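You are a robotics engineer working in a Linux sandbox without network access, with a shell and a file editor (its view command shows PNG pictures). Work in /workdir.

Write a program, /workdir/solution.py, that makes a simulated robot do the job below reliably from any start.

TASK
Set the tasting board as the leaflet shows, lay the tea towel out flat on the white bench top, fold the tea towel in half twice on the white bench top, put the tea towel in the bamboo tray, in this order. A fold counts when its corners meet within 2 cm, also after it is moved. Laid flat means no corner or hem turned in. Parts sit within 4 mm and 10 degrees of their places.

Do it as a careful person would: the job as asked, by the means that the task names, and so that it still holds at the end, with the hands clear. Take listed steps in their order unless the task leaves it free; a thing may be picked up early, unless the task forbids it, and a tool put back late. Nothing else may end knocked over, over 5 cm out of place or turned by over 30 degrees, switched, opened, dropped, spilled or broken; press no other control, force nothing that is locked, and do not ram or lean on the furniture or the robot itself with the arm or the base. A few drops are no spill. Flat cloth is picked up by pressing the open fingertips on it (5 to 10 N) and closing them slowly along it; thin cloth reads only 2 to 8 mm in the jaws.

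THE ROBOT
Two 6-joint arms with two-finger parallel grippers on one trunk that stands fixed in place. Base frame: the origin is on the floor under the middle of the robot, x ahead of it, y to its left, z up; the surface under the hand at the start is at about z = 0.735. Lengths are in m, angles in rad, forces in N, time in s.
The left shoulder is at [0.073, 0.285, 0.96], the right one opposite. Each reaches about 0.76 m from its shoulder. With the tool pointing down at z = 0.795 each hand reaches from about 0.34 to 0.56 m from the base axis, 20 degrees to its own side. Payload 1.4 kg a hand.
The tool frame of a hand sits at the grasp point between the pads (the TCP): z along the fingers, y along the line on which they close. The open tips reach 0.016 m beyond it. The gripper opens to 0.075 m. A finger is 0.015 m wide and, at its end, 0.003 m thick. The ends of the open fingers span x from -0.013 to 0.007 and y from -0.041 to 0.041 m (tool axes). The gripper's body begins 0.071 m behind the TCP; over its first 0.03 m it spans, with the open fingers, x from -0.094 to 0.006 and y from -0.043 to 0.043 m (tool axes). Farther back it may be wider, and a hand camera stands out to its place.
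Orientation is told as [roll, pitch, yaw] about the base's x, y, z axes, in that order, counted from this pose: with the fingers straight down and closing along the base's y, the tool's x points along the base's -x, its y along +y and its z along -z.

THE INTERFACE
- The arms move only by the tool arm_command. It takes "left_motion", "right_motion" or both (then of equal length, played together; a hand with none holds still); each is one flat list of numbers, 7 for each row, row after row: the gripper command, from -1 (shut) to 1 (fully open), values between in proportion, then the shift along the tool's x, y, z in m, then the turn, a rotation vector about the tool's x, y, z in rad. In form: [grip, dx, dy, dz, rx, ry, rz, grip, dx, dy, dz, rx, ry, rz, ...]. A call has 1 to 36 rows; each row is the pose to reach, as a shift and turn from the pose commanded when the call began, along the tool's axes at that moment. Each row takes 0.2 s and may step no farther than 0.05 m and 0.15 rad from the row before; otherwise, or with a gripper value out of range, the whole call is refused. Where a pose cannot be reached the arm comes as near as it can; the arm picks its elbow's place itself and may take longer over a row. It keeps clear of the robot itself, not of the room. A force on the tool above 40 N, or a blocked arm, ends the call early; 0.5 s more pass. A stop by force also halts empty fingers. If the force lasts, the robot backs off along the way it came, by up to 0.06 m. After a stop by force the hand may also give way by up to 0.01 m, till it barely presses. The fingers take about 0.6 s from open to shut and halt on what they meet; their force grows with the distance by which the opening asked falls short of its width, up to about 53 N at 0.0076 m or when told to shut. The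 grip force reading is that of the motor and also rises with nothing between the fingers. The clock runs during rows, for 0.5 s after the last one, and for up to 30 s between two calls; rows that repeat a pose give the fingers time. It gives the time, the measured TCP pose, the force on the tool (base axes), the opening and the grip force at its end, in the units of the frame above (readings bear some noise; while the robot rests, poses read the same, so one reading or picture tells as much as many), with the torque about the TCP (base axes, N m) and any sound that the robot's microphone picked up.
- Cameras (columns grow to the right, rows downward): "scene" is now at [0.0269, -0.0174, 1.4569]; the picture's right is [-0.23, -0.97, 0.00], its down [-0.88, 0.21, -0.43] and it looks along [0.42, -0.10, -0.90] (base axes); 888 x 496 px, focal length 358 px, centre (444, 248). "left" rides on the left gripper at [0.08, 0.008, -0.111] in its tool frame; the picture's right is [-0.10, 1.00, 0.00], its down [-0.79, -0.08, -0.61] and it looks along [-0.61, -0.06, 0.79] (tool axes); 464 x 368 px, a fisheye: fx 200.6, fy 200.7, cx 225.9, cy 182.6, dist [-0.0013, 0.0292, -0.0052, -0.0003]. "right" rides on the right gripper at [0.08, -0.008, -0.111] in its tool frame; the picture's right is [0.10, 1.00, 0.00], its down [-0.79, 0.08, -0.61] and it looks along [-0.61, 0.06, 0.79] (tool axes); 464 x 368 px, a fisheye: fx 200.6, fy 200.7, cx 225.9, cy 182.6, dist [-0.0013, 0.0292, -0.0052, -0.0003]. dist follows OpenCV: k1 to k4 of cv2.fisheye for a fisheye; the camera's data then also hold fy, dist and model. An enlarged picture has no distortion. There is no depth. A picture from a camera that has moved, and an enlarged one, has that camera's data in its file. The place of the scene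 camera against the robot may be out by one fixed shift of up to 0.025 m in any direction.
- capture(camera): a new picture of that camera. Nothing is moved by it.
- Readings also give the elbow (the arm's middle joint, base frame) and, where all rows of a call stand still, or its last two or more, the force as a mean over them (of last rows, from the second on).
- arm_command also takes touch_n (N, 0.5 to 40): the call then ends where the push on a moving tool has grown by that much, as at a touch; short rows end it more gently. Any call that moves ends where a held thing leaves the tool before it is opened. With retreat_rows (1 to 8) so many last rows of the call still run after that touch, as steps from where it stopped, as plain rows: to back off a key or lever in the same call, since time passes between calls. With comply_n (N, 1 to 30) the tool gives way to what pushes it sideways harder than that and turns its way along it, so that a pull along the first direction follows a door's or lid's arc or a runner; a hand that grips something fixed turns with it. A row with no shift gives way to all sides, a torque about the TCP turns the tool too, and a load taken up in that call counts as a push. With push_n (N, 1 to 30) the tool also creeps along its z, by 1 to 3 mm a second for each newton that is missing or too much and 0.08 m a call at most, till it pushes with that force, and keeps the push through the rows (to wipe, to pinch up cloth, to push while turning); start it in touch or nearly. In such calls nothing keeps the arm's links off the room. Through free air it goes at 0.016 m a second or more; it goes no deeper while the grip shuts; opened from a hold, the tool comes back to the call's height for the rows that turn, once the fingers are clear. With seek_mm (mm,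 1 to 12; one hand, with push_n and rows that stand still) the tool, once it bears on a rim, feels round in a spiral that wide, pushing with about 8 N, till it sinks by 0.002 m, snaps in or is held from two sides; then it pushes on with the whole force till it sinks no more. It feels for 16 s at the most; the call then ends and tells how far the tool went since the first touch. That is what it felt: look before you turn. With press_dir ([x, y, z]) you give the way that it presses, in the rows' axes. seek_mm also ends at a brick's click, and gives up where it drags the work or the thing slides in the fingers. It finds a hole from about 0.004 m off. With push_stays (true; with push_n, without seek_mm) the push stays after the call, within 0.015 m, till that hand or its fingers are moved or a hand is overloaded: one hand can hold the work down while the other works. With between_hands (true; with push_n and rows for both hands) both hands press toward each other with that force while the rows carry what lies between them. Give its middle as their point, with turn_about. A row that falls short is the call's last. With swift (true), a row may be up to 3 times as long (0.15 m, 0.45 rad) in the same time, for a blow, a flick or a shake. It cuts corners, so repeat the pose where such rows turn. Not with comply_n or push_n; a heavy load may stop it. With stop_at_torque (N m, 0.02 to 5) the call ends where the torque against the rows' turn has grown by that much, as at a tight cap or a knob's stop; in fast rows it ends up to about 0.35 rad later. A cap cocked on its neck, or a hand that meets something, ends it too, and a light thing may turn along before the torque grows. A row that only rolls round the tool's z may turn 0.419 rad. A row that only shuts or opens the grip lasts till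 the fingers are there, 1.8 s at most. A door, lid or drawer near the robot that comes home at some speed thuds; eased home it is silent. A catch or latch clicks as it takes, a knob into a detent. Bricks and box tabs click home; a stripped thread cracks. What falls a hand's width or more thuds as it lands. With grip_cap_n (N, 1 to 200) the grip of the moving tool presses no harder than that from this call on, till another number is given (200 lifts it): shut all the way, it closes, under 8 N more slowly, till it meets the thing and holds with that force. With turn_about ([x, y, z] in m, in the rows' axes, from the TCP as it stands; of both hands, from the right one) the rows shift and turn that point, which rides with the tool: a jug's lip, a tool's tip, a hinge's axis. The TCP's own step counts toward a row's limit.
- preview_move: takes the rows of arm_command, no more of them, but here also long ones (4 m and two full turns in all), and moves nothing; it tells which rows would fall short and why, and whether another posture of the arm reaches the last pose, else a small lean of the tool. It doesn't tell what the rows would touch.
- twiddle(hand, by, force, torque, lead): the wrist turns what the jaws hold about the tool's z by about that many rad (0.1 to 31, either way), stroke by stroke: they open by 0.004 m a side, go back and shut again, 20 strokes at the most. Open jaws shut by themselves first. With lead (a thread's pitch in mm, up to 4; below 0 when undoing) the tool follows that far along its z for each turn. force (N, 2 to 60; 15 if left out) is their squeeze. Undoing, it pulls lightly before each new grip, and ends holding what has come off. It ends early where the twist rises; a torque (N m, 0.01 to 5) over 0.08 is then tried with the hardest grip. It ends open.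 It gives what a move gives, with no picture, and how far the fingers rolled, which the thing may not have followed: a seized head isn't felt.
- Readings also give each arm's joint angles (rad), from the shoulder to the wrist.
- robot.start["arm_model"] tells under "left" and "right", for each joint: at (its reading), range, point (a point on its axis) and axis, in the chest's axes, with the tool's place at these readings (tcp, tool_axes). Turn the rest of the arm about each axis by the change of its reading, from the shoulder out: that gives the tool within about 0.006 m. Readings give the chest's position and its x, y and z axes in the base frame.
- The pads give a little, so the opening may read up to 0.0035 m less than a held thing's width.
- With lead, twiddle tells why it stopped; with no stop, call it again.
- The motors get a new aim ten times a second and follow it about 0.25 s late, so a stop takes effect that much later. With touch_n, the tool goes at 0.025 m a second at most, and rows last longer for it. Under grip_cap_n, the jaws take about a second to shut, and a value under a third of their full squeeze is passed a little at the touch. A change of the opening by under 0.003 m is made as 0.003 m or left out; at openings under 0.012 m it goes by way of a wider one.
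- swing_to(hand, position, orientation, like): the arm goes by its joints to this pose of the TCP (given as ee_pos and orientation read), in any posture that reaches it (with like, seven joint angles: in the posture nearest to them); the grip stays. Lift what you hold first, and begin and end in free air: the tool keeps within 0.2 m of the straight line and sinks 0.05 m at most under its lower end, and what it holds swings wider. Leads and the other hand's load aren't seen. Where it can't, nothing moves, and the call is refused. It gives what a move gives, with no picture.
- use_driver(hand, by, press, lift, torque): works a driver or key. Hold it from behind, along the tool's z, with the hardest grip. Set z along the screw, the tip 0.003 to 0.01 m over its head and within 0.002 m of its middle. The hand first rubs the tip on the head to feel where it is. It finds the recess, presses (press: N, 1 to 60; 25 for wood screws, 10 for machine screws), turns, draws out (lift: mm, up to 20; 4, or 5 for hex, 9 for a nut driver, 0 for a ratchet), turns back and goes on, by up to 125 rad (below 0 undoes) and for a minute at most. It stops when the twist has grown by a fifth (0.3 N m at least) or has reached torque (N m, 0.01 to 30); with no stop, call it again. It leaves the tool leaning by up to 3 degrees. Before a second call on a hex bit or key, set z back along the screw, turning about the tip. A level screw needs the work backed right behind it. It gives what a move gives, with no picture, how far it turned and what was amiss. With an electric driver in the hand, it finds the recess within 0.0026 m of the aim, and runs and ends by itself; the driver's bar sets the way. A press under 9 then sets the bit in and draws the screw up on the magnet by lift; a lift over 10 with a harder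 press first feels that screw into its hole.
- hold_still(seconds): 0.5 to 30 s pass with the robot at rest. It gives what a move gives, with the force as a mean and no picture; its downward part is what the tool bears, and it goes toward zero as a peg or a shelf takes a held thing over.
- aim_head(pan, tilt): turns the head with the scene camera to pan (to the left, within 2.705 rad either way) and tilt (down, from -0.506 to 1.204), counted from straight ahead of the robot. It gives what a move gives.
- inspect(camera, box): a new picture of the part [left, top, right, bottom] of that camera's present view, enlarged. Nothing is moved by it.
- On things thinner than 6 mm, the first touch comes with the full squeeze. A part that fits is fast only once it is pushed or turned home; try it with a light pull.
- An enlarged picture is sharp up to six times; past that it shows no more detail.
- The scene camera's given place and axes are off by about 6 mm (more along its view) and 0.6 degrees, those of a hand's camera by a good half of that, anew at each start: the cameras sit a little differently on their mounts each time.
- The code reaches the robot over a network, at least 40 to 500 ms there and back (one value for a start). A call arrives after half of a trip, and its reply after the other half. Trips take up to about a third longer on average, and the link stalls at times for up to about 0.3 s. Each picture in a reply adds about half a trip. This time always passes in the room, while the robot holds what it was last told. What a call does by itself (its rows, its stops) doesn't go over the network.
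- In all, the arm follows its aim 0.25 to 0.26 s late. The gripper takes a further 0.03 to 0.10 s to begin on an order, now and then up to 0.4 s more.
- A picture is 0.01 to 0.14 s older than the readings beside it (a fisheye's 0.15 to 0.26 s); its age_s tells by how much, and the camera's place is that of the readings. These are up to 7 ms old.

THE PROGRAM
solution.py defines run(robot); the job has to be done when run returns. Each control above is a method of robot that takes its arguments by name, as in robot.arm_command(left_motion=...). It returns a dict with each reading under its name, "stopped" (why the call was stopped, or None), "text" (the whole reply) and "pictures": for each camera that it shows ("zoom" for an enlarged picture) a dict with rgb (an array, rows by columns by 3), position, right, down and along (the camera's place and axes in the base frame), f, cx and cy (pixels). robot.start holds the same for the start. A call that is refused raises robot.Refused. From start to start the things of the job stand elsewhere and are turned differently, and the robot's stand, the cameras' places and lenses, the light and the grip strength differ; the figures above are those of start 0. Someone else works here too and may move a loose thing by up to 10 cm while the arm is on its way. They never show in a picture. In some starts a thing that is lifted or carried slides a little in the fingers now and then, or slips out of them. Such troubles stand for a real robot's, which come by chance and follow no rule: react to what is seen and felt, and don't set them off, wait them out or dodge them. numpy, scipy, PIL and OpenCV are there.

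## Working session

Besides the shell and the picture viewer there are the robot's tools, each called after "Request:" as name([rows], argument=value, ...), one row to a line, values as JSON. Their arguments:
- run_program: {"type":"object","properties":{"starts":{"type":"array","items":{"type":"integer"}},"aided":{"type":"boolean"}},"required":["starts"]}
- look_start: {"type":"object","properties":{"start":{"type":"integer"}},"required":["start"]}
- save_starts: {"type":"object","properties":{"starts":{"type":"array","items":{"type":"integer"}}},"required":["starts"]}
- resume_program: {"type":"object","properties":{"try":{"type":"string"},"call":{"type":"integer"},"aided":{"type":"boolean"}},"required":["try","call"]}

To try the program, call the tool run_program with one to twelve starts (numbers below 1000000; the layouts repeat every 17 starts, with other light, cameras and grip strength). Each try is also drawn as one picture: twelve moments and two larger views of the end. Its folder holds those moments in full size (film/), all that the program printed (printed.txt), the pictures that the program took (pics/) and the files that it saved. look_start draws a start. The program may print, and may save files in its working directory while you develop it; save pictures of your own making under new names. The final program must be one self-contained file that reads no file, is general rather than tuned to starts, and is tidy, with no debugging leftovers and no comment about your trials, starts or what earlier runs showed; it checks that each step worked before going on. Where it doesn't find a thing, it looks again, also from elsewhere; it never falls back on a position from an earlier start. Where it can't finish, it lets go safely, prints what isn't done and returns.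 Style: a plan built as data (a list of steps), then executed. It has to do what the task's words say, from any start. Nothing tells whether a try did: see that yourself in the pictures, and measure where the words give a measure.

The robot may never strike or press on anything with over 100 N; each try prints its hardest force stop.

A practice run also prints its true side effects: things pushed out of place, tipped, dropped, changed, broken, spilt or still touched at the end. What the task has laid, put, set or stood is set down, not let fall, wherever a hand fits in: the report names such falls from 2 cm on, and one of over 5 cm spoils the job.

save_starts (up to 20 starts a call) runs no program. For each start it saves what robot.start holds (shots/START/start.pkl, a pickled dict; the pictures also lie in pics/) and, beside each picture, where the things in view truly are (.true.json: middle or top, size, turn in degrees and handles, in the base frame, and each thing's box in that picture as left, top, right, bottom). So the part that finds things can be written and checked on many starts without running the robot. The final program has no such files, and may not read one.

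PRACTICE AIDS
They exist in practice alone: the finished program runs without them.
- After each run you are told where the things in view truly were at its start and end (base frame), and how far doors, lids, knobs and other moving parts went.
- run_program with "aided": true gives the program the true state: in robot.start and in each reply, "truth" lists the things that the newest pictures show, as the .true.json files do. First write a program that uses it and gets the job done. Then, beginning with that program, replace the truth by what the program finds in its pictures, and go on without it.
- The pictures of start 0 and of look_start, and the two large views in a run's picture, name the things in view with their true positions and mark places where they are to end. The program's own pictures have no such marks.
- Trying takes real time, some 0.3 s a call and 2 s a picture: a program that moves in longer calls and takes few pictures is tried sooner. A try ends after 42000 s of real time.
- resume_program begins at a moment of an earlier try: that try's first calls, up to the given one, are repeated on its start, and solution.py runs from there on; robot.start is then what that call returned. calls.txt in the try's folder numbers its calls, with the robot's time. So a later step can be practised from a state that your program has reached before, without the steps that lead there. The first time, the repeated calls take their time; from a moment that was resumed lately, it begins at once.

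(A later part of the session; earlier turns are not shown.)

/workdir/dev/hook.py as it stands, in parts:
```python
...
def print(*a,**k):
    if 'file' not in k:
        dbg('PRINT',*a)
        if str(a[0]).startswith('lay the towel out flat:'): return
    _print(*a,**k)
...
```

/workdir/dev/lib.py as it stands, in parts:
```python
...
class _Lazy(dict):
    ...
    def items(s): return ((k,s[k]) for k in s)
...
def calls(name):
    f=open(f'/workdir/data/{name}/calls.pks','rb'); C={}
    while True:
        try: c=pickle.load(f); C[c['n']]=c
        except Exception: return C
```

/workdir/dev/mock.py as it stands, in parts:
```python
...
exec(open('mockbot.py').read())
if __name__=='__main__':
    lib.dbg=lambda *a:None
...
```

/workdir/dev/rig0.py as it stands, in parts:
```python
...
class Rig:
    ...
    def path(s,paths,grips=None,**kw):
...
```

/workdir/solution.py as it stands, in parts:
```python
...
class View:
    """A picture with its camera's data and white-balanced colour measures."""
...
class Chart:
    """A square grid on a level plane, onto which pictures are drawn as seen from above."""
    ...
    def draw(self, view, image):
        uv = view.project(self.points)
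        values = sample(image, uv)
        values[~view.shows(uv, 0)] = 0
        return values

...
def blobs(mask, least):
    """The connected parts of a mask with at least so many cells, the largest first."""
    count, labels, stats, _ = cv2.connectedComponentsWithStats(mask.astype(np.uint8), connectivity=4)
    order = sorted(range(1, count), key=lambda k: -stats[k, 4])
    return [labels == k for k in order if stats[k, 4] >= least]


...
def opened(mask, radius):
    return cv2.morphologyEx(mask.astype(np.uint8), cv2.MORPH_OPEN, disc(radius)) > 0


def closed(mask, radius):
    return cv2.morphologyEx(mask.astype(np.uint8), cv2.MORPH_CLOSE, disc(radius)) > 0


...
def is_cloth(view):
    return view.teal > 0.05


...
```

```bash
cd /workdir; cat src/f_world.py; head -5 runs/083_start299/calls.txt; awk '{print $4}' runs/083_start299/calls.txt | sort | uniq -c; ls runs/083_start299/pics | sed -n '600,612p'
```

```text
# ---------------------------------------------------------------- what is where

BRISK = {"pace": 0.044, "turn": 0.135}
OPEN_HAND = hand_balls(0.05)
HEAD_PANS, HEAD_TILT = (0.0, -0.35, 0.35), 1.05
PATIENCE = 36000.0  # seconds of real time after which the towel is not laid out anew


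def parked(hand):
    return Pose(np.array([0.06, 0.56 * SIDES[hand], 0.97]), tool_axes(1.5 * SIDES[hand]))


def part_blocks(part):
    pose, kind = upright(part.pose.p, part.pose.yaw), part.kind
    base = pose.p[2]
    if kind is LID:
        return [Block(pose, np.zeros(2), kind.radius, base + 0.013), Block(pose, np.zeros(2), 0.007, base + kind.height)]
    blocks = [Block(pose, np.zeros(2), kind.radius, base + kind.height)]
    if kind is POT:
        blocks.append(Block(pose, np.array([0.048, 0.0]), 0.005, base + 0.045))
    return blocks


class Job:
    """The robot and what is known of the bench."""

    def __init__(self, robot):
        self.rig = Rig(robot)
        self.scene = self.board_view = None  # the last pictures of the whole bench and of the board
        self.bench = self.board = self.leaflet = self.tray = None
        self.placed = {}  # by seat name: the part's pose in the board's axes
        self.loose, self.cloth_blocks = [], []
        self.held = {}  # by hand: the part in it, posed in the tool's axes
        self.tuned = set()  # the hands whose cameras have been set against their fingers
        self.offsets = {}  # by hand: its offset as set by the board or the tray, and at each good pinch since then
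        self.twists = {}  # by hand: its twist as set by the board or the tray, and by each sight of the flat towel since
        self.failed = []  # ways of taking hold that came to nothing
        self.misses = dict.fromkeys(SIDES, 0)  # by hand: how many pinches in a row it has missed
        self.outer = {}  # by hand that holds the towel's edge: the side of the outer finger along the tool's y
        self.place = None  # where the towel is laid out; x points away from the robot
        self.folds = []  # for each fold, the way from the loose edges to its crease
        self.creases = []  # the ways to edges that are likely creases, each with the towel's area up to which that holds
        self.lays = 0  # how often the towel has been lifted to open it
        self.setbacks = 0  # how many of these lays in a row came to nothing
        self.mended = {}  # by the number of a flaw in the towel: how large it was at each try to mend it
        self.curled_end = 1.0  # 1 if the flat towel's far right corner stood higher than the far left one, else -1
        self.turned_over = False  # whether it lies as it was turned over, with its far hem turned in
        self.pans = itertools.cycle(HEAD_PANS)
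        self.chance = np.random.default_rng(0)
        self.began = time.time()

    def has_time(self):
        return time.time() - self.began < PATIENCE

    def turn_head(self):
        """Aims the scene camera at the bench, another way each time, if it rides on the head."""
        with contextlib.suppress(Trouble, AttributeError):
            self.rig.call("aim_head", pan=next(self.pans), tilt=HEAD_TILT)

    def blocks(self, without=None, tray_open=False):
        blocks = [*ROBOT_BLOCKS, Block(self.board, BOARD_HALF, 0.0, BOARD_Z)]
        if self.leaflet:
            blocks.append(self.leaflet)
        if self.tray and tray_open:
            wall = upright([TRAY_HALF[0] - 0.004, 0, 0])
            blocks += [Block(self.tray @ upright([0, 0, 0], side * np.pi / 2) @ wall, np.array([0.004, TRAY_HALF[1]]), 0.0,
                             TRAY_RIM_Z) for side in range(4)]
        elif self.tray:
            blocks.append(Block(self.tray, TRAY_HALF, 0.0, TRAY_RIM_Z))
        return blocks + [block for part in self.on_board() + self.loose if part is not without
                         for block in part_blocks(part)]

    def on_board(self):
        return [Part(seat.kind, self.board @ self.placed[seat.name]) for seat in SEATS if seat.name in self.placed]

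    def in_open(self, point, margin):
        """Whether a point is on the bench, and neither on nor behind the leaflet."""
        behind = self.leaflet and beyond_edge(self.leaflet.pose @ upright([0.3, 0, 0]),
                                              self.leaflet.half + [0.31, 0.1], point) < 0
        return beyond_edge(self.bench, BENCH_HALF, point) < -margin and not behind

    def over(self, hand, pose, z, least=0.05):
        """A pose at a height over another, drawn in till it is in reach and clear of the leaflet."""
        pose = drawn_in(self.rig, hand, pose.at_height(z), least)
        for _ in range(24 if self.leaflet else 0):
            if Room([self.leaflet]).gap(pose, OPEN_HAND) > 0.02:
                break
            pose = pose.shifted(-0.005 * at(heading(facing_out(hand, pose.p)), 0))
        return pose

    def round_to(self, hand, a, b):
        """The way of an empty hand between two poses well over the bench."""
        return [self.over(hand, pose, pose.p[2], 0.0) for pose in way_round(self.rig, hand, a, b)]

    def rising(self, hand):
        """The way that lifts an empty hand well over the things on the bench."""
        pose = self.rig.pose(hand)
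        return [self.over(hand, pose, z) for z in (0.83, 0.9) if z > pose.p[2] + 0.015] or [pose]

    def park(self, wanted=SIDES):
        """Takes the arms out of the scene camera's view."""
        rig = self.rig
        hands = [hand for hand in wanted if norm(rig.pose(hand).p - parked(hand).p) > 0.05]
        for hand in [hand for hand in hands if hand not in self.held and rig.opening[hand] < 0.001]:
            rig.grip([hand], 0.036)
        for hand in [hand for hand in hands if not rig.elbow_up(hand)]:
            rig.swing(hand, parked(hand))
            hands.remove(hand)
        ways = {hand: self.rising(hand) for hand in hands}
        if ways:
            rig.move({hand: way + self.round_to(hand, way[-1], parked(hand)) for hand, way in ways.items()}, **BRISK)
        for hand in [hand for hand in wanted if hand in rig.unsure]:
            rig.swing(hand, parked(hand))

    def way_to(self, hand, pose):
        """The way of an empty hand to well over a pose."""
        up = self.rising(hand)
        return up + self.round_to(hand, up[-1], self.over(hand, pose, max(pose.p[2], 0.9), 0.3))

    def parted(self, poses):
        """Poses of the hands, moved aside toward their shoulders as far as it takes for them to rise and turn freely."""
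        balls, room = hand_balls(0.04), Room(self.blocks())
        for _ in range(15 if len(poses) > 1 else 0):
            if self.rig.gap(poses, balls) > 0.05:
                break
            steps = {hand: pose.shifted(0.01 * at(unit((shoulder(hand) - pose.p)[:2] + [0.25, 0]), 0))
                     for hand, pose in poses.items()}
            poses = {hand: step if room.gap(step, balls) > 0.015 and self.rig.slack(hand, step) > 0.02 else poses[hand]
                     for hand, step in steps.items()}
        return poses

    def come_to(self, goals, opening):
        """Brings empty hands down to poses from above."""
        rig, aside = self.rig, self.parted(goals)
        rig.move({hand: self.way_to(hand, pose) for hand, pose in aside.items()}, opening, **BRISK)
        rig.move({hand: [self.over(hand, pose, max(pose.p[2], 0.84), 0.02), pose] + [goals[hand]] * (aside is not goals)
                  for hand, pose in aside.items()})

    def survey(self):
        """Looks the bench over with the arms out of the way; gives the picture."""
        rig = self.rig
        self.park()
        view = self.scene = rig.look("scene")
        if norm(view.pose.p[:2] - WORK_MIDDLE) > 1.5 * (view.pose.p[2] - BENCH_Z):
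            raise Unseen("the scene camera sees the bench too nearly edge-on to work by")
        if self.tray is None:
            tray, score = find_tray(view, WORK_MIDDLE, 0.75, [])
            self.tray = levelled(tray, BENCH_Z) if score > 0.75 else None
        board, close = board_in_scene(rig, view, self.tray)
        if self.board is None:
            rig.shift_camera("scene", [view, close], UP * (BOARD_Z - board.p[2]))
            board = board.at_height(BOARD_Z)
            self.bench = find_bench(view, robot_mask(rig, view))
            self.placed = {seat.name: seat.place for seat in seats_filled(close, board)}
        else:
            board = Pose(close.on_level(close.project(board.p), BOARD_Z), board.R)
        self.board, self.board_view = levelled(board, BOARD_Z), close
        self.leaflet = find_leaflet(view, self.bench, self.board) or self.leaflet
        others = [block for block in (Block(self.board, BOARD_HALF, 0.0, BOARD_Z), self.leaflet) if block]
        tray, score = find_tray(view, WORK_MIDDLE, 0.75, others)
        if score > 0.55:
            self.tray = levelled(tray, BENCH_Z)
        self.cloth_blocks = self.heap_blocks(view)
        self.loose = self.loose_parts("scene", view) if len(self.placed) < len(SEATS) else []
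        dbg("survey", self.board.p, np.degrees(self.board.yaw), list(self.placed), *[(p.kind.name, p.pose.p.round(3).tolist()) for p in self.loose])
        return view

    def heap_blocks(self, view):
        """Posts that stand for the crumpled towel."""
        chart = Chart(WORK_MIDDLE, 0.6, 0.005, BENCH_Z + 0.01)
        cloth = (chart.draw(view, is_cloth(view)) > 0.5) & (beyond_edge(self.bench, BENCH_HALF, chart.points) < -0.02)
        depth = ndimage.distance_transform_edt(opened(cloth, 1))[::4, ::4] * chart.cell
        return [Block(upright(point), np.zeros(2), 0.011, BENCH_Z + min(0.02 + inset, 0.055))
                for point, inset in zip(chart.points[::4, ::4][depth > 0], depth[depth > 0])]

    def loose_parts(self, camera, view):
        parts = []
        for kind in (POT, LID, CUP):
            for spot in spots_of(kind, view, WORK_MIDDLE, 0.75):
                taken = any(norm(spot - part.pose.p[:2]) < 0.033 for part in self.on_board() + parts)
                if taken or not self.in_open(spot, 0.005):
                    continue
                base = BOARD_Z - 0.002 if beyond_edge(self.board, BOARD_HALF, spot) < 0 else BENCH_Z
                middle = view.on_level(view.project(at(spot, BENCH_Z + 0.7 * kind.height)), base + 0.7 * kind.height)
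                close = self.rig.zoom(camera, view, middle + 0.065 * np.concatenate([np.eye(3), -np.eye(3)]))
                fit = fit_part(kind.edges, close, upright(at(middle, base)), [0.005, 0.005, 0.0005], 0.01)
                if fit.share > 0.5:
                    pose = spout_turn(close, fit.pose, np.arange(-3.1, 3.2, 0.1)) if kind is POT else fit.pose
                    parts.append(Part(kind, levelled(pose, base)))
                else:
                    dbg("not a", kind.name, spot, fit.share)
        return parts

    def hand_view(self, hand):
        """A picture by a hand's camera, whose place is set against the fingertips at the first chance."""
        rig = self.rig
        view = rig.look(hand)
        if hand not in self.tuned and hand not in self.held and rig.width(hand) > 0.03:
            tool = rig.pose(hand)
            fit = fit_pose([view], lambda eye, reach: finger_edges(rig.width(hand)), tool,
                           [0.004, 0.004, 0.004, 0, 0, 0], [0.006, 0.004, 0.002, 0.001])
            dbg("fingers", hand, tool.inverse()(fit.pose.p), fit.share)
            if fit.share > 0.7:
                rig.shift_camera(hand, [view], tool.p - fit.pose.p)
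                self.tuned.add(hand)
        return view

    def finger_mask(self, hand, view):
        tool = self.rig.pose(hand)
        return view.covered([tool(cloud) for cloud in finger_clouds(self.rig.width(hand))], 2).astype(np.float32)

    def sight_board(self, hand, view, parts=()):
        """Sets a hand right by the board as its camera sees it; True if the board is not where it was."""
        hidden = np.maximum(not_board(view), view.covered([part.pose(part.kind.body) for part in parts], 3))
        seen = sight_slab(view, self.board, BOARD_HALF, board_edges, hidden)
        moved = norm(seen.p - self.board.p) > 0.035 or abs(wrap(seen.yaw - self.board.yaw)) > 0.17
        if moved:
            self.board = levelled(seen, BOARD_Z)
        self.rig.register(hand, [view], seen, self.board)
        self.offsets[hand], self.twists[hand] = [self.rig.offset[hand]], [self.rig.twist[hand]]
        return moved

    def sight_tray(self, hand, view):
        """Sets a hand right by the tray as its camera sees it."""
        rim = self.tray.at_height(TRAY_RIM_Z)
        seen = sight_slab(view, rim, TRAY_HALF, tray_edges, not_board(view))
        if norm(seen.p - rim.p) > 0.04:
            raise Trouble("the tray isn't where it was")
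        self.rig.register(hand, [view], seen, rim)
        self.offsets[hand], self.twists[hand] = [self.rig.offset[hand]], [self.rig.twist[hand]]

    def stray(self, hand):
        """How far a hand's offset is from its usual one."""
        return self.rig.offset[hand] - np.median(self.offsets[hand], 0)


def sight_slab(view, guess, half, edges, hidden):
    """The pose of the board or the tray in a picture by a hand's camera."""
    def fitted(start, reaches):
        return fit_pose([view], edges, start, [0.012, 0.012, 0.008, 0.04, 0.04, 0.08],
                        [*reaches, 0.006, 0.003, 0.002, 0.001], [hidden])

    fit = fitted(guess, [])
    if fit.share < 0.75:
        chart = Chart(guess.p, 0.27, 0.004, guess.p[2])
        rough, _ = find_slab(chart, wood_evidence(view, chart), half, guess.yaw + np.arange(-0.6, 0.61, 0.06))
        fit = max(fit, *(fitted(start, reaches) for start in (guess, rough) for reaches in ([0.012], [0.02, 0.012])),
                  key=lambda f: f.share)
    dbg("slab seen", (fit.pose.p - guess.p) * 1e3, np.degrees(rotvec(fit.pose.R @ guess.R.T)), fit.share)
    if fit.share < 0.5:
        raise Trouble("the hand's camera doesn't show the board or the tray clearly")
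    return fit.pose


def tune(job, hand):
    """Has a hand look at the tray or the board, unless it has been set right by one of them."""
    if hand in job.offsets:
        return
    slab = min((slab for slab in (job.tray, job.board) if slab), key=lambda s: norm((s.p - shoulder(hand))[:2]))
    yaw = facing_out(hand, slab.p)
    pose = Pose(at(slab.p[:2] - 0.06 * heading(yaw), 0.87), tool_axes(yaw, 0.1))
    job.come_to({hand: drawn_in(job.rig, hand, pose, 0.4)}, 0.05)
    view = job.hand_view(hand)
    if slab is job.tray:
        job.sight_tray(hand, view)
    else:
        job.sight_board(hand, view, job.on_board())
1 1.2 s aim_head
2 5.8 s arm_command
3 5.9 s capture
4 6.4 s inspect
5 7.3 s inspect
      1 aim_head
   2288 arm_command
    546 capture
    421 hold_still
    671 inspect
    113 preview_move
     12 swing_to
1793_left.png
1795_right.json
1795_right.png
1797_left.json
1797_left.png
1799_scene.json
1799_scene.png
179_zoom.json
179_zoom.png
1800_zoom.json
1800_zoom.png
1801_zoom.json
1801_zoom.png
```

```bash
cd /workdir; cat > dev/looks.py <<'E'
import sys, os, re, cv2, numpy as np
def looks(run):
    d=f'/workdir/runs/{run}/pics'
    fs={int(f.split('_')[0]):f for f in os.listdir(d) if f.endswith('.png')}
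    t={int(l.split()[0]):float(l.split()[1]) for l in open(f'/workdir/runs/{run}/calls.txt')}
    out=[]
    for n in sorted(fs):
        if 'scene' in fs[n] and 'zoom' in fs.get(n+1,'') and 'zoom' in fs.get(n+2,'') and 'zoom' not in fs.get(n+3,''):
            out.append((n+2,t.get(n+2,0),f'{d}/{fs[n+2]}'))
    return out
if __name__=='__main__':
    run=sys.argv[1]; a,b=int(sys.argv[2]),int(sys.argv[3]); cols=int(sys.argv[4]); W=int(sys.argv[5])
    L=[x for x in looks(run) if a<=x[0]<=b]
    H=int(W*.75); tiles=[]
    for n,t,f in L:
        im=cv2.imread(f); s=min(W/im.shape[1],H/im.shape[0]); im=cv2.resize(im,None,fx=s,fy=s,interpolation=cv2.INTER_AREA)
        T=np.zeros((H,W,3),np.uint8); T[:im.shape[0],:im.shape[1]]=im[:H,:W]
        cv2.putText(T,f'{n} {t:.0f}s',(2,12),0,0.42,(0,0,255),1); tiles.append(T)
    while len(tiles)%cols: tiles.append(np.zeros((H,W,3),np.uint8))
    cv2.imwrite('/workdir/dev/pics/a.png',np.vstack([np.hstack(tiles[i:i+cols]) for i in range(0,len(tiles),cols)])); print(len(L))
E
python3 dev/looks.py 083_start299 0 9999 12 150
```

```text
134
```

View /workdir/dev/pics/a.png

```text
The path /workdir/dev/pics/a.png does not exist. Please provide a valid path.
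```

```bash
cd /workdir; ls -d pics dev/pics 2>&1; sed -i 's#/workdir/dev/pics/a.png#/workdir/pics/a.png#' dev/looks.py; python3 dev/looks.py 083_start299 0 9999 12 150
```

```text
ls: cannot access 'dev/pics': No such file or directory
pics
134
```

View /workdir/pics/a.png

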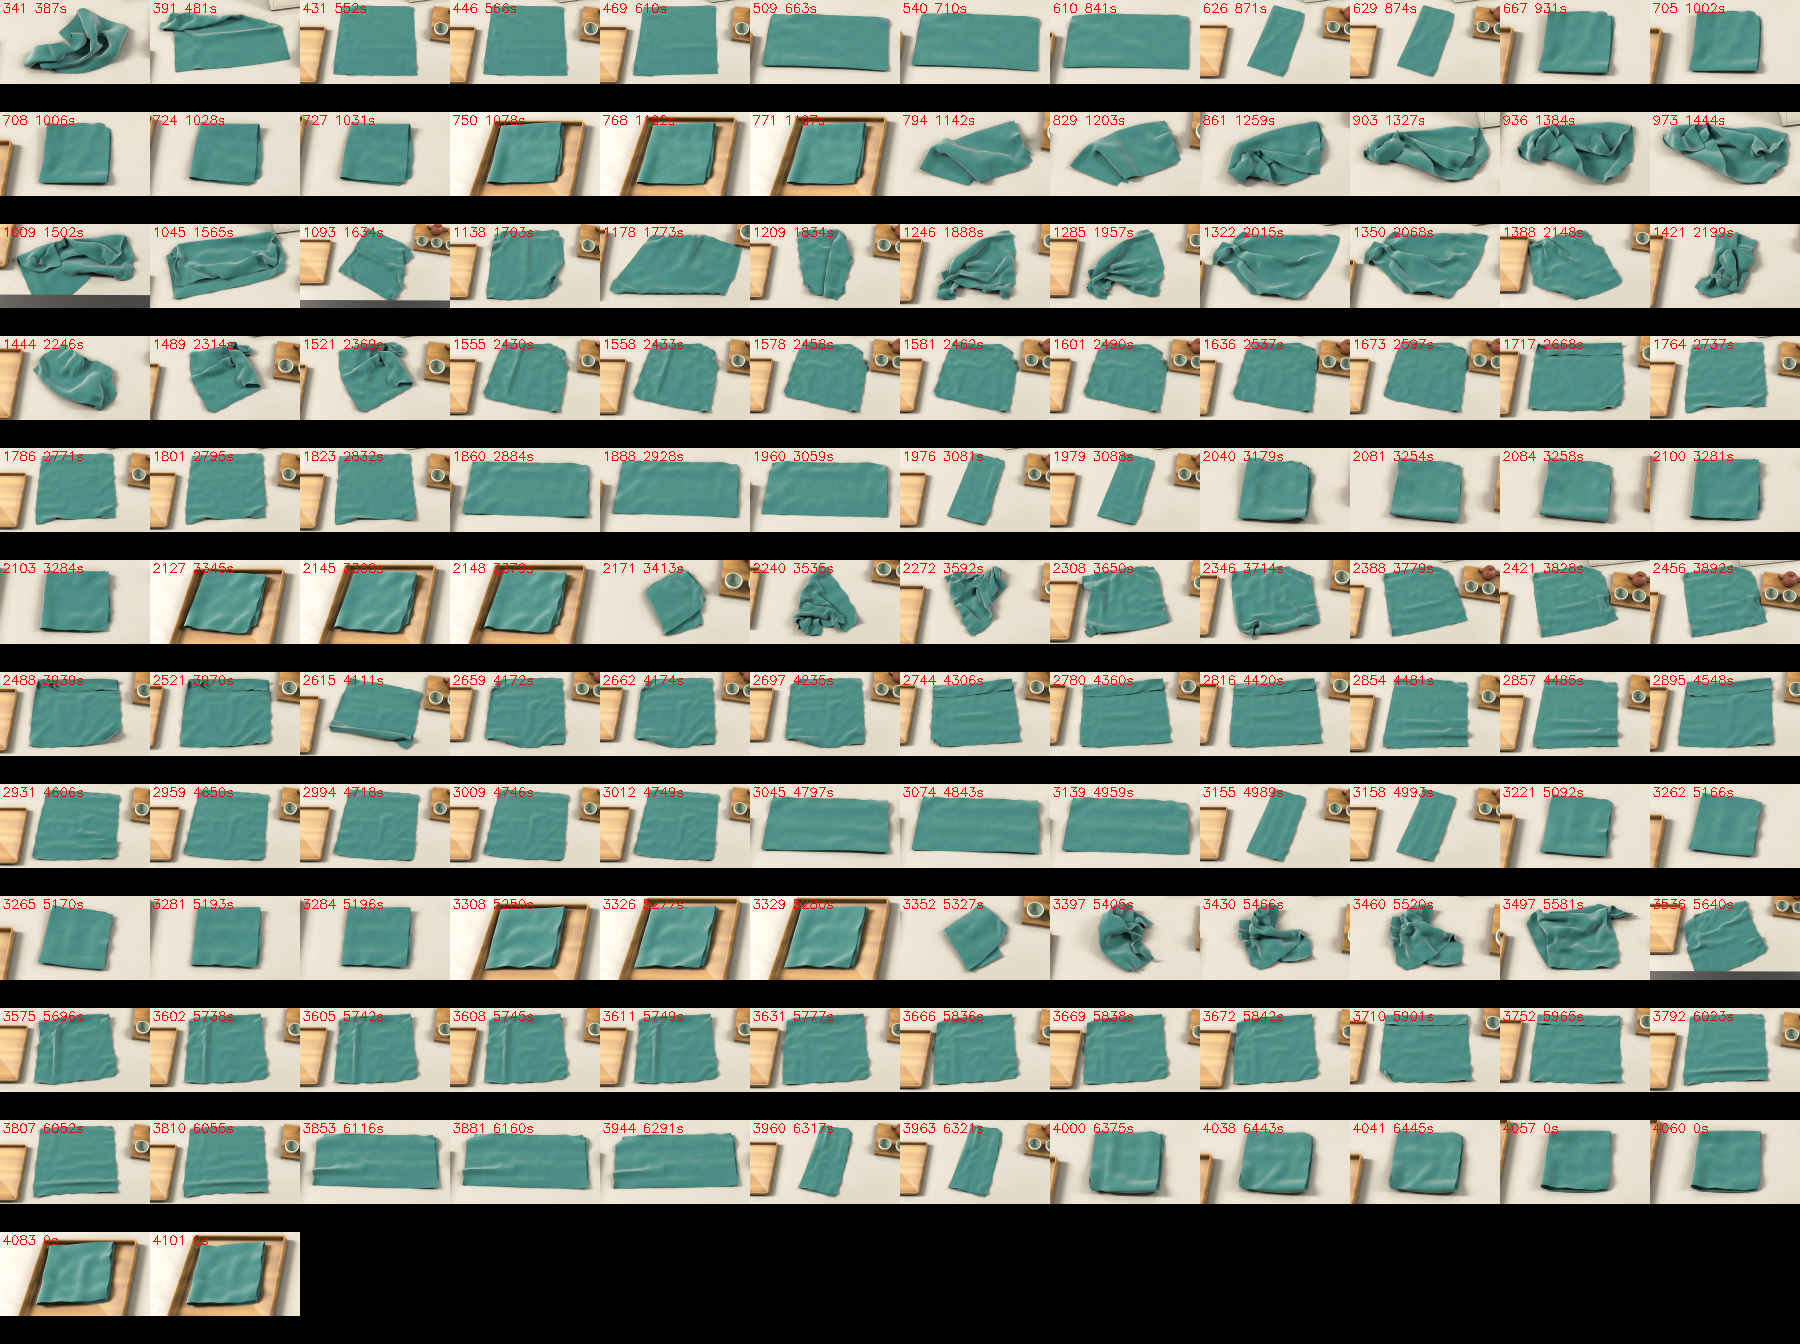

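```bash
cd /workdir; cat src/h_cloth.py; sed -n 1,200p src/c_view.py | grep -n "class View" -A62
```

```text
# ---------------------------------------------------------------- seeing the towel

TOWEL_SIDE = 0.292
SQUARE = np.array([[-1, -1], [1, -1], [1, 1], [-1, 1]])  # near right, far right, far left, near left

# Where the towel falls short of lying flat: the point that it should reach, the way out to there, by how much it falls
# short of its square, and at a corner how much of its tip is missing.
Gap = namedtuple("Gap", "point way size cut")
# A point of the towel's outline, the directions of its two legs, and how much it looks like a corner of the hem.
Corner = namedtuple("Corner", "point back ahead trust index")


def cloth_points(view, bench):
    """The places on the bench that the towel covers in a picture by the scene camera."""
    chart = Chart(WORK_MIDDLE, 0.75, 0.004)
    mask = (chart.draw(view, is_cloth(view)) > 0.5) & (beyond_edge(bench, BENCH_HALF, chart.points) < 0.02)
    found = blobs(closed(opened(mask, 1), 3), 0.003 / chart.cell ** 2)
    if not found:
        raise Unseen("the tea towel isn't in view")
    return chart.points[found[0]]


def fit_line(points):
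    """The middle of points, the direction of their line from the first to the last, and their spread about it."""
    middle = points.mean(0)
    _, spread, axes = np.linalg.svd(points - middle, full_matrices=False)
    return middle, axes[0] * np.sign(axes[0] @ (points[-1] - points[0])), spread[1] / math.sqrt(len(points))


def cross(a, b):
    return a[..., 0] * b[..., 1] - a[..., 1] * b[..., 0]


class Cloth:
    """The towel in an enlarged picture, drawn from above. line: its outline, counterclockwise, 1 mm a step."""

    def __init__(self, view, points, z=BENCH_Z + 0.001):
        low, high = points.min(0), points.max(0)
        self.chart = chart = Chart((low + high) / 2, (high - low).max() / 2 + 0.04, 0.001, z)
        teal = chart.draw(view, np.maximum(view.teal, 0))
        self.mask = ndimage.binary_fill_holes(blobs(teal > 0.4 * np.median(teal[opened(teal > 0.05, 2)]), 100)[0])
        self.eye = view.pose.p
        self.shade = np.log(chart.draw(view, view.light) + 0.02)
        self.depth = ndimage.distance_transform_edt(self.mask).astype(np.float32) * chart.cell
        self.area = self.mask.sum() * chart.cell ** 2
        self.middle = chart.points[self.mask].mean(0)[:2]
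        line = ndimage.gaussian_filter1d(chart.place(outline(self.mask)), 1.2, axis=0, mode="wrap")
        if cv2.contourArea(line.astype(np.float32), True) < 0:
            line = line[::-1]
        run = np.concatenate([[0], np.cumsum(norm(np.roll(line, -1, 0) - line))])
        steps = np.arange(0, run[-1], 0.001)
        self.line = np.stack([np.interp(steps, run[:-1], column, period=run[-1]) for column in line.T], 1)

    def inset(self, point, depth):
        """The nearest place to a point that lies so far inside the outline."""
        places = self.chart.points[np.abs(self.depth - depth) < self.chart.cell][:, :2]
        return places[np.argmin(norm(places - point))]

    def core(self, depth):
        """The middle, or the nearest place to it that lies so far inside the outline."""
        if self.depth_at(self.middle) > depth:
            return self.middle
        return self.inset(self.middle, min(depth, 0.9 * self.depth.max()))

    def depth_at(self, points):
        return self.chart.read(self.depth, points)

    def edge_toward(self, point, way):
        """Where the outline is met, going this way from a point inside it."""
        points = point + np.outer(np.arange(0, TOWEL_SIDE, 0.0005), way)
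        return points[np.argmax(self.depth_at(points) < 0.0005)]

    def stretch(self, first, last):
        """The outline's points from one index to another."""
        return self.line[np.arange(first, last, 1 if last > first else -1) % len(self.line)]

    def turns(self, leg, spacing):
        """The indices at which the outline turns sharply outward, between legs of so many steps."""
        back, ahead = (unit(np.roll(self.line, k, 0) - self.line) for k in (leg, -leg))
        angles = np.arctan2(cross(ahead, back), np.sum(ahead * back, 1)) % (2 * np.pi)
        return np.flatnonzero((angles == ndimage.minimum_filter1d(angles, spacing, mode="wrap")) & (angles < 2.5))

    def corners(self):
        return [max((self.corner_at(index, *legs) for legs in itertools.permutations((30, 30, 12), 2)),
                    key=lambda c: c.trust)
                for index in self.turns(10, 25)]

    def corner_at(self, index, behind, before):
        """A hem's corner is square and sharp, has straight legs and lies flat, so that it is evenly lit."""
        a, back, bent_a = fit_line(self.stretch(index - 3, index - behind))
        b, ahead, bent_b = fit_line(self.stretch(index + 3, index + before))
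        tip = self.line[index]
        angle = math.atan2(cross(ahead, back), ahead @ back)
        meeting = a + back * cross(b - a, ahead) / cross(back, ahead) if 0.3 < angle < 2.6 else tip + 0.01
        wedge = np.linspace(0.25e-3, 1e-3, 8)
        shade = self.chart.read(self.shade, tip + wedge[:, None, None] * behind * back + wedge[:, None] * before * ahead)
        flaws = np.array([(angle - np.pi / 2) / 0.2, (bent_a + bent_b) / 0.0014, norm(meeting - tip) / 0.003,
                          shade.std() / 0.06, float(behind != before)])
        return Corner(meeting if norm(meeting - tip) < 0.004 else tip, back, ahead, 1 / (1 + flaws @ flaws / 2), index)

    def bow(self, a, b):
        """How far the outline from one corner on to another strays from the straight line between them."""
        points = self.stretch(a.index, a.index + (b.index - a.index) % len(self.line))
        return np.abs(cross(points - a.point, unit(b.point - a.point))).max()

    def edge_near(self, point, reach):
        """The outline round a point, with that point as its origin."""
        along = lifted(unit(np.roll(self.line, -3, 0) - np.roll(self.line, 3, 0)), 0.0)
        edge = Edge(lifted(self.line - point[:2], 0.0), along, np.cross(along, UP), "teal", 0.03)
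        return part_of(edge, (norm(edge.points) < reach) & (np.arange(len(along)) % 3 == 0))

    def box(self):
        """The smallest rectangle round the outline: its corners, counterclockwise."""
        corners = cv2.boxPoints(cv2.minAreaRect(self.line.astype(np.float32))).astype(float)
        return corners if cv2.contourArea(corners.astype(np.float32), True) > 0 else corners[::-1]

    def quad(self):
        """The corners, counterclockwise, where the lines along the outline's four sides meet."""
        box, lines = self.box(), []
        for a, b in zip(box, np.roll(box, -1, 0)):
            share, inset = (self.line - a) @ (b - a) / norm(b - a) ** 2, cross(unit(b - a), self.line - a)
            points = self.line[(np.abs(share - 0.5) < 0.38) & (inset < 0.03)].astype(np.float32)
            fit = cv2.fitLine(points, cv2.DIST_L1, 0, 1e-5, 1e-4)[:, 0] if len(points) > 20 else [*unit(b - a), *a]
            lines.append(np.reshape(fit, (2, 2)).astype(float))
        return np.array([p + u * cross(q - p, v) / cross(u, v) for (u, p), (v, q) in zip(np.roll(lines, 1, 0), lines)])

    def square(self, yaw, turned_in=None):
        """The corners that the towel would have if it lay flat, in the order of SQUARE for a heading near yaw.

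        turned_in is the number of a side whose hem is known to be turned in."""
        points, box = self.line[::5], self.box()
        yaw += wrap(4 * (bearing(box[1] - box[0]) - yaw)) / 4

        def corners(values):
            turn, shear = yaw + 5 * values[2], 3 * values[3]
            return values[:2] + TOWEL_SIDE / 2 * SQUARE @ [heading(turn + shear), heading(turn + np.pi / 2 - shear)]

        def cost(values):
            outside = -insets(corners(values), points)
            touch = np.exp(-(outside.max(0) / 0.004) ** 2) * (outside.argmax(0) != turned_in)
            return (np.clip(outside.max(0) / 0.004 - 0.5, 0, 3) ** 2 - touch).mean() + (values[3] / 0.05) ** 2

        starts = [np.append(box[np.argmax(box @ offset)] - offset, [0, 0]) for offset in corners(np.zeros(4))]
        fits = [minimize(cost, start, method="Nelder-Mead", options={
            "initial_simplex": start + 0.005 * np.eye(5, 4), "xatol": 2e-4, "fatol": 1e-3}) for start in starts]
        return corners(min(fits, key=lambda fit: fit.fun).x)

    def gaps(self, square):
        """The gaps at the four corners of a square, then at three stretches of each of its sides."""
        gaps, sides = [], unit(np.roll(square, -1, 0) - square)
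        for point, before, after in zip(square, np.roll(sides, 1, 0), sides):
            nearest, axes = self.line[np.argmin(norm(self.line - point))], np.array([before, -after])
            tip = np.linalg.solve(axes, (self.line[norm(self.line - nearest) < 0.03] @ axes.T).max(0))
            way = unit(tip - nearest + 0.012 * unit(before - after))
            gaps.append(Gap(tip, way, self.shortfalls([point])[0], self.misses([tip])[0]))
        for middle, side in zip(middles_of(square), sides):
            for point in middle + np.outer([-0.075, 0.0, 0.075], side):
                size = np.median(self.shortfalls(point + np.outer(np.linspace(-0.04, 0.04, 9), side)))
                gaps.append(Gap(point, -across(side), size, 0.0))
        return gaps

    def top_layer(self):
        """The places that the topmost layer covers: the largest part that no hem or shadow runs through."""
        slope = ndimage.gaussian_gradient_magnitude(self.shade, 0.8)
        even = self.mask & (slope < max(3 * np.median(slope[self.mask]), 0.025))
        return self.chart.points[blobs(opened(even, 4), 1)[0]][:, :2]

    def tips_apart(self, corner):
        """How far apart the tips of the layers lie that show near a corner of the folded towel."""
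        top, tips = self.top_layer(), self.line[self.turns(3, 5)]
        topmost = top[np.argmin(norm(top - corner))] + 0.004 * unit(corner - self.middle)
        tips = np.array([*tips[norm(tips - corner) < 0.045], topmost])
        return max(norm(tips[:, None] - tips).max(), 0.8 * self.misses([corner])[0])

    def tip_height(self, corner, view):
        """How far a corner's tip stands off the bench, by where a picture from elsewhere shows it."""
        places, eyes = self.chart.points[..., :2], np.array([self.eye, view.pose.p])
        near = norm(places - corner) < 0.05
        seen = [places[mask & near] for mask in (self.mask, opened(self.chart.draw(view, is_cloth(view)) > 0.5, 1))]
        if min(map(len, seen)) < 300:
            return 0.0
        tips = np.array([each[np.argmax(each @ (corner - self.middle))] for each in seen])
        parallax = np.subtract(*(tips - eyes[:, :2]) / (eyes[:, 2:] - BENCH_Z))
        return np.subtract(*tips) @ parallax / max(parallax @ parallax, 0.3)

    def shortfalls(self, points):
        """How far points lie outside the outline."""
        return self.misses(points) * (self.depth_at(np.asarray(points)) < 0.0005)

    def misses(self, points):
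        """How far points lie from the outline."""
        return norm(np.asarray(points)[:, None] - self.line).min(1)


def sides_of(polygon):
    return norm(np.roll(polygon, -1, 0) - polygon)


def middles_of(polygon):
    return (polygon + np.roll(polygon, -1, 0)) / 2


def insets(polygon, points):
    """How far points lie inside each side of a counterclockwise polygon."""
    return cross(unit(np.roll(polygon, -1, 0) - polygon)[:, None], points - polygon[:, None])
3:class View:
4-    """A picture with its camera's data and white-balanced colour measures."""
5-
6-    def __init__(self, picture, white=None, shift=(0, 0, 0)):
7-        self.rgb = np.asarray(picture["rgb"], np.float32)
8-        axes = np.array([picture["right"], picture["down"], picture["along"]], float).T
9-        self.pose = Pose(np.array(picture["position"], float) + axes @ shift, Rotation.from_matrix(axes).as_matrix())
10-        self.focal = np.array([picture["f"], picture.get("fy", picture["f"])])
11-        self.centre = np.array([picture["cx"], picture["cy"]]) - 0.5
12-        self.dist = picture.get("dist") if picture.get("model") == "fisheye" else None
13-        self.size = np.array(self.rgb.shape[1::-1])
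14-        self.white = self.bench_colour() if white is None else white
15-        self.rgb /= self.white
16-        r, g, b = np.moveaxis(self.rgb, -1, 0)
17-        total = r + g + b + 0.08
18-        self.light = total / 3
19-        self.warm = (r - b) / total
20-        self.timber = self.warm - 0.3 * b  # tells wood from the white bench also where it lies in the shade
21-        self.red = np.minimum(1.25 * (r + b) - 2.5 * g, 1.5 * (r - g)) / total
22-        self.green = (g - r) / total
23-        self.glaze = np.maximum(self.green, 0)
24-        off_hue = cv2.blur(g - b, (3, 3))
25-        self.teal = (g - r - np.maximum(3 * off_hue, -off_hue)) / total
26-
27-    def bench_colour(self):
28-        """The colour of the bright, nearly grey part of the picture."""
29-        px = cv2.blur(self.rgb, (3, 3))[::3, ::3].reshape(-1, 3)
30-        top, low = px.max(1), px.min(1)
31-        px = px[(low > 0.74 * top) & (top > 90) & (top < 250)]
32-        if len(px) < 50:
33-            return np.full(3, 200.0, np.float32)
34-        total = px.sum(1)
35-        level = np.percentile(total, 70)
36-        bright = px[total >= np.percentile(total, 40)]
37-        return (np.median(bright / bright.sum(1, keepdims=True), 0) * level).astype(np.float32)
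38-
39-    def project(self, points):
40-        c = (np.asarray(points, float) - self.pose.p) @ self.pose.R
41-        if self.dist is None:
42-            return self.centre + self.focal * c[..., :2] / np.maximum(c[..., 2:], 1e-3)
43-        r = np.maximum(norm(c[..., :2]), 1e-9)
44-        return self.centre + self.focal * c[..., :2] * (self.bend(np.arctan2(r, c[..., 2])) / r)[..., None]
45-
46-    def bend(self, t):
47-        return t * (1 + sum(k * t ** (2 * i + 2) for i, k in enumerate(self.dist)))
48-
49-    def rays(self, pixels):
50-        xy = (np.asarray(pixels, float) - self.centre) / self.focal
51-        if self.dist is not None:
52-            r = np.maximum(norm(xy), 1e-9)
53-            t = r
54-            for _ in range(6):
55-                t = t - (self.bend(t) - r) * 0.9
56-            return lifted(xy * (np.sin(t) / r)[..., None], np.cos(t)) @ self.pose.R.T
57-        return unit(lifted(xy, 1.0)) @ self.pose.R.T
58-
59-    def on_level(self, pixels, z):
60-        d = self.rays(pixels)
61-        return self.pose.p + d * ((z - self.pose.p[2]) / np.minimum(d[..., 2:], -1e-3))
62-
63-    def shows(self, pixels, margin=2):
64-        inside = np.all((pixels >= margin) & (pixels <= self.size - 1 - margin), -1)
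65-        if self.dist is not None:
```

```bash
cd /workdir; cat > dev/pick.py <<'E'
import sys, cv2, numpy as np, glob
cols,W=int(sys.argv[1]),int(sys.argv[2]); H=int(W*496/888); tiles=[]
for a in sys.argv[3:]:
    run,ns=a.split(':')
    for n in ns.split(','):
        im=cv2.imread(glob.glob(f'/workdir/runs/{run}/pics/{int(n):03d}_*.png')[0]); s=min(W/im.shape[1],H/im.shape[0]); im=cv2.resize(im,None,fx=s,fy=s,interpolation=cv2.INTER_AREA)
        T=np.zeros((H,W,3),np.uint8); T[:im.shape[0],:im.shape[1]]=im[:H,:W]
        cv2.putText(T,f'{run[-3:]}:{n}',(2,16),0,0.55,(0,0,255),2); tiles.append(T)
while len(tiles)%cols: tiles.append(np.zeros((H,W,3),np.uint8))
cv2.imwrite('/workdir/pics/a.png',np.vstack([np.hstack(tiles[i:i+cols]) for i in range(0,len(tiles),cols)]))
E
python3 dev/pick.py 3 640 083_start299:727,750,768,2103,2127,2145,3284,3308,3326,4060,4083,4101
```

```text
(no output)
```

View /workdir/pics/a.png

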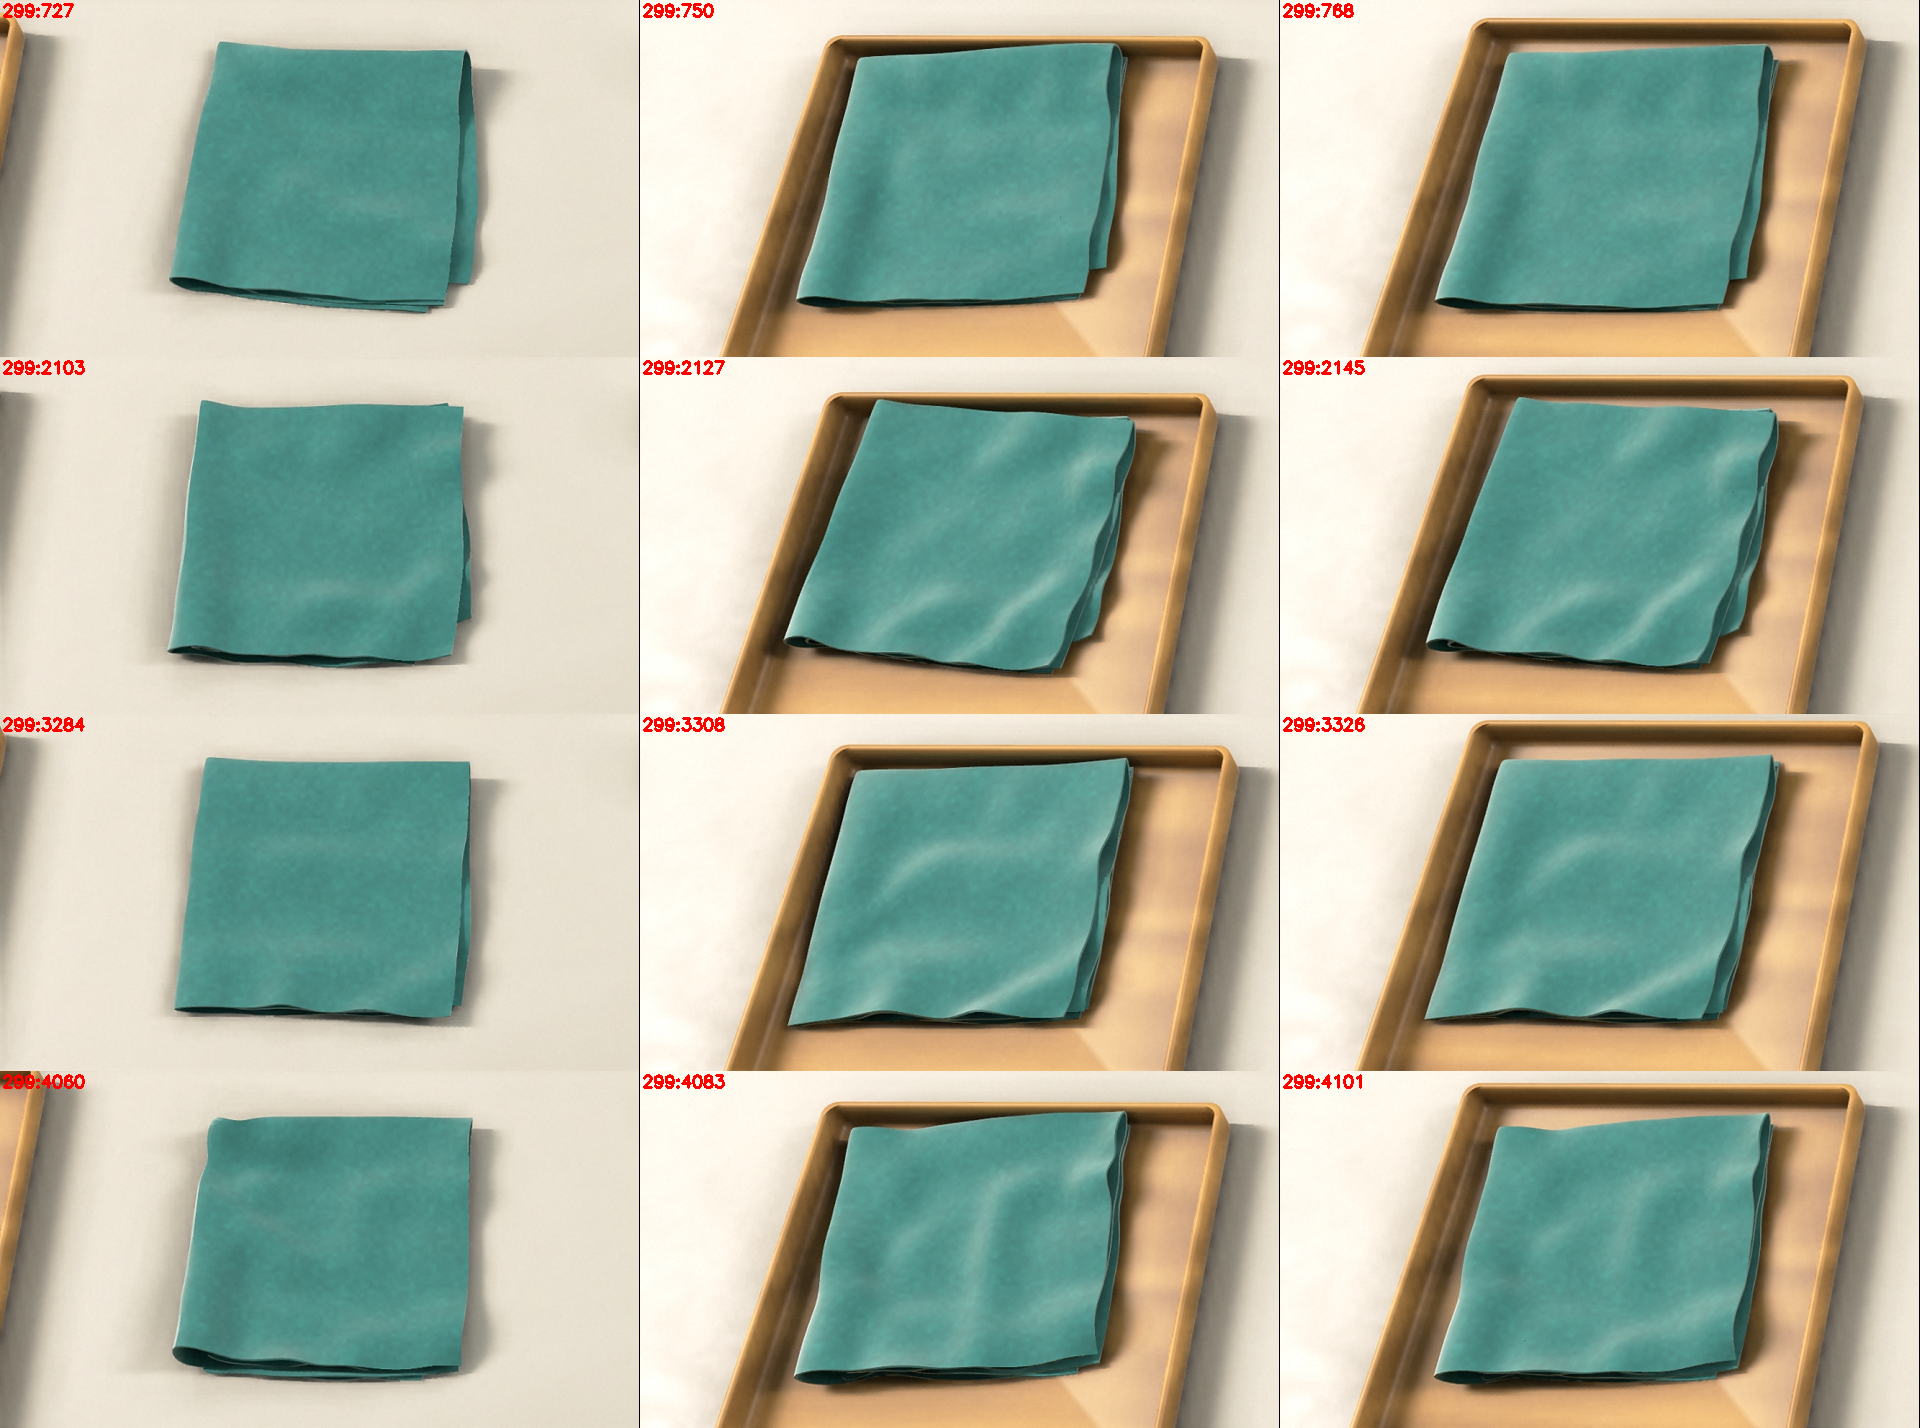

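```bash
cd /workdir; cat > dev/rej.py <<'E'
import sys, json, pickle, importlib.util, cv2, numpy as np
sys.path.insert(0,'/workdir/dev'); from looks import looks
spec=importlib.util.spec_from_file_location('S','/workdir/solution.py'); S=importlib.util.module_from_spec(spec); spec.loader.exec_module(S)
def pic(f):
    d=json.load(open(f[:-4]+'.json')); d['rgb']=cv2.imread(f)[...,::-1]; return d
def load(f,z=0.739):
    n=int(f.split('/')[-1].split('_')[0]); sc=S.View(pic(f.rsplit('/',1)[0]+f'/{n-2:03d}_scene.png'))
    v=S.View(pic(f),sc.white)
    ch=S.Chart(S.WORK_MIDDLE,0.75,0.004); m=ch.draw(v,S.is_cloth(v))>0.5
    pts=ch.points[S.blobs(S.closed(S.opened(m,1),3),0.003/ch.cell**2)[0]]
    return v,pts
if __name__=='__main__':
    out={}
    for s in sys.argv[2:]:
        rows=[]
        for n,t,f in looks(f'083_start{s}'):
            im=cv2.imread(f,cv2.IMREAD_REDUCED_COLOR_4).astype(int); d=json.load(open(f[:-4]+'.json'))
            m=(im[...,1]-im[...,2])>0.08*im.sum(-1); ys,xs=np.nonzero(m)
            if len(xs)<50: continue
            R=np.array([d['right'],d['down'],d['along']]); r=np.c_[(xs*4+2-d['cx'])/d['f'],(ys*4+2-d['cy'])/d['f'],np.ones(len(xs))]@R
            p=(np.array(d['position'])+r*((0.739-d['position'][2])/r[:,2:]))[:,:2].astype(np.float32)
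            c,wh,_=cv2.minAreaRect(p); hull=cv2.contourArea(cv2.convexHull(p))
            rows.append((n,t,f,max(wh),min(wh),hull/(wh[0]*wh[1]),c))
        out[s]=rows
    pickle.dump(out,open(sys.argv[1],'wb'))
E
head -c 500 runs/083_start299/pics/3326_zoom.json; echo; (python3 dev/rej.py /tmp/r1.pkl 298 299 301 302 304 305 & python3 dev/rej.py /tmp/r2.pkl 300 303 307 308 309; wait); python3 - <<'E'
import pickle
o=pickle.load(open('/tmp/r1.pkl','rb'))|pickle.load(open('/tmp/r2.pkl','rb'))
for s,rows in sorted(o.items()):
    seq=[];cur=[]
    for r in rows:
        if r[3]<0.2 and r[4]>0.125 and r[5]>0.86: cur.append(r)
        elif cur: seq.append(cur);cur=[]
    if cur: seq.append(cur)
    print(s,[[r[0] for r in c] for c in seq])
E
```

```text
{"position": [0.0358, -0.0001, 1.4627], "right": [-0.0017, -1.0, 0.0], "down": [-0.8674, 0.0015, -0.4976], "along": [0.4976, -0.0009, -0.8674], "f": 2178.4, "cx": 1519.8, "cy": 43.8, "age_s": 0.019}
298 [[981, 1016, 1019, 1042], [1088], [2188, 2228, 2231, 2251, 2254, 2277, 2280], [2839], [3945, 3982, 3985, 4008], [4065], [4790, 4828, 4831, 4847, 4850, 4873, 4876], [5631, 5668, 5671, 5691, 5709, 5712, 5735, 5738]]
299 [[667, 705, 708, 724, 727, 750, 768, 771], [2040, 2081, 2084, 2100, 2103, 2127, 2145, 2148], [3221, 3262, 3265, 3281, 3284, 3308, 3326, 3329], [4000, 4038, 4041, 4057, 4060, 4083, 4101]]
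300 [[1054, 1089, 1092, 1115, 1138], [2091, 2124, 2127, 2151, 2183], [2987, 3020, 3023], [3363, 3396, 3399, 3422], [4067, 4100, 4103, 4119, 4122, 4145, 4148, 4172], [5735, 5768, 5771, 5795], [6608, 6648, 6651, 6667, 6670, 6693, 6696], [7162, 7195, 7198], [7901, 7936, 7939, 7955]]
301 [[838, 877, 880, 896, 899, 922]]
302 [[1320, 1355, 1358], [2157, 2211, 2214], [4048, 4081, 4084], [5567, 5602, 5605, 5623, 5626, 5649]]
303 [[1253, 1286, 1289, 1312], [2866, 2899, 2902, 2925], [4474, 4507, 4510, 4526, 4529, 4552, 4555], [5246, 5249], [6189, 6228, 6231, 6247, 6250, 6273, 6276]]
304 [[776, 815, 818, 834, 837, 860]]
305 [[854, 889, 892, 910, 913, 936, 939], [1864, 1904, 1907, 1923, 1926, 1949]]
307 [[2107, 2140, 2143, 2159, 2162, 2185]]
308 [[1179, 1214, 1217, 1233, 1236, 1259, 1262], [1955, 1990, 1993, 2009, 2012, 2035]]
309 [[1069, 1104, 1107], [1591, 1626, 1629, 1645, 1648, 1671, 1689]]
```

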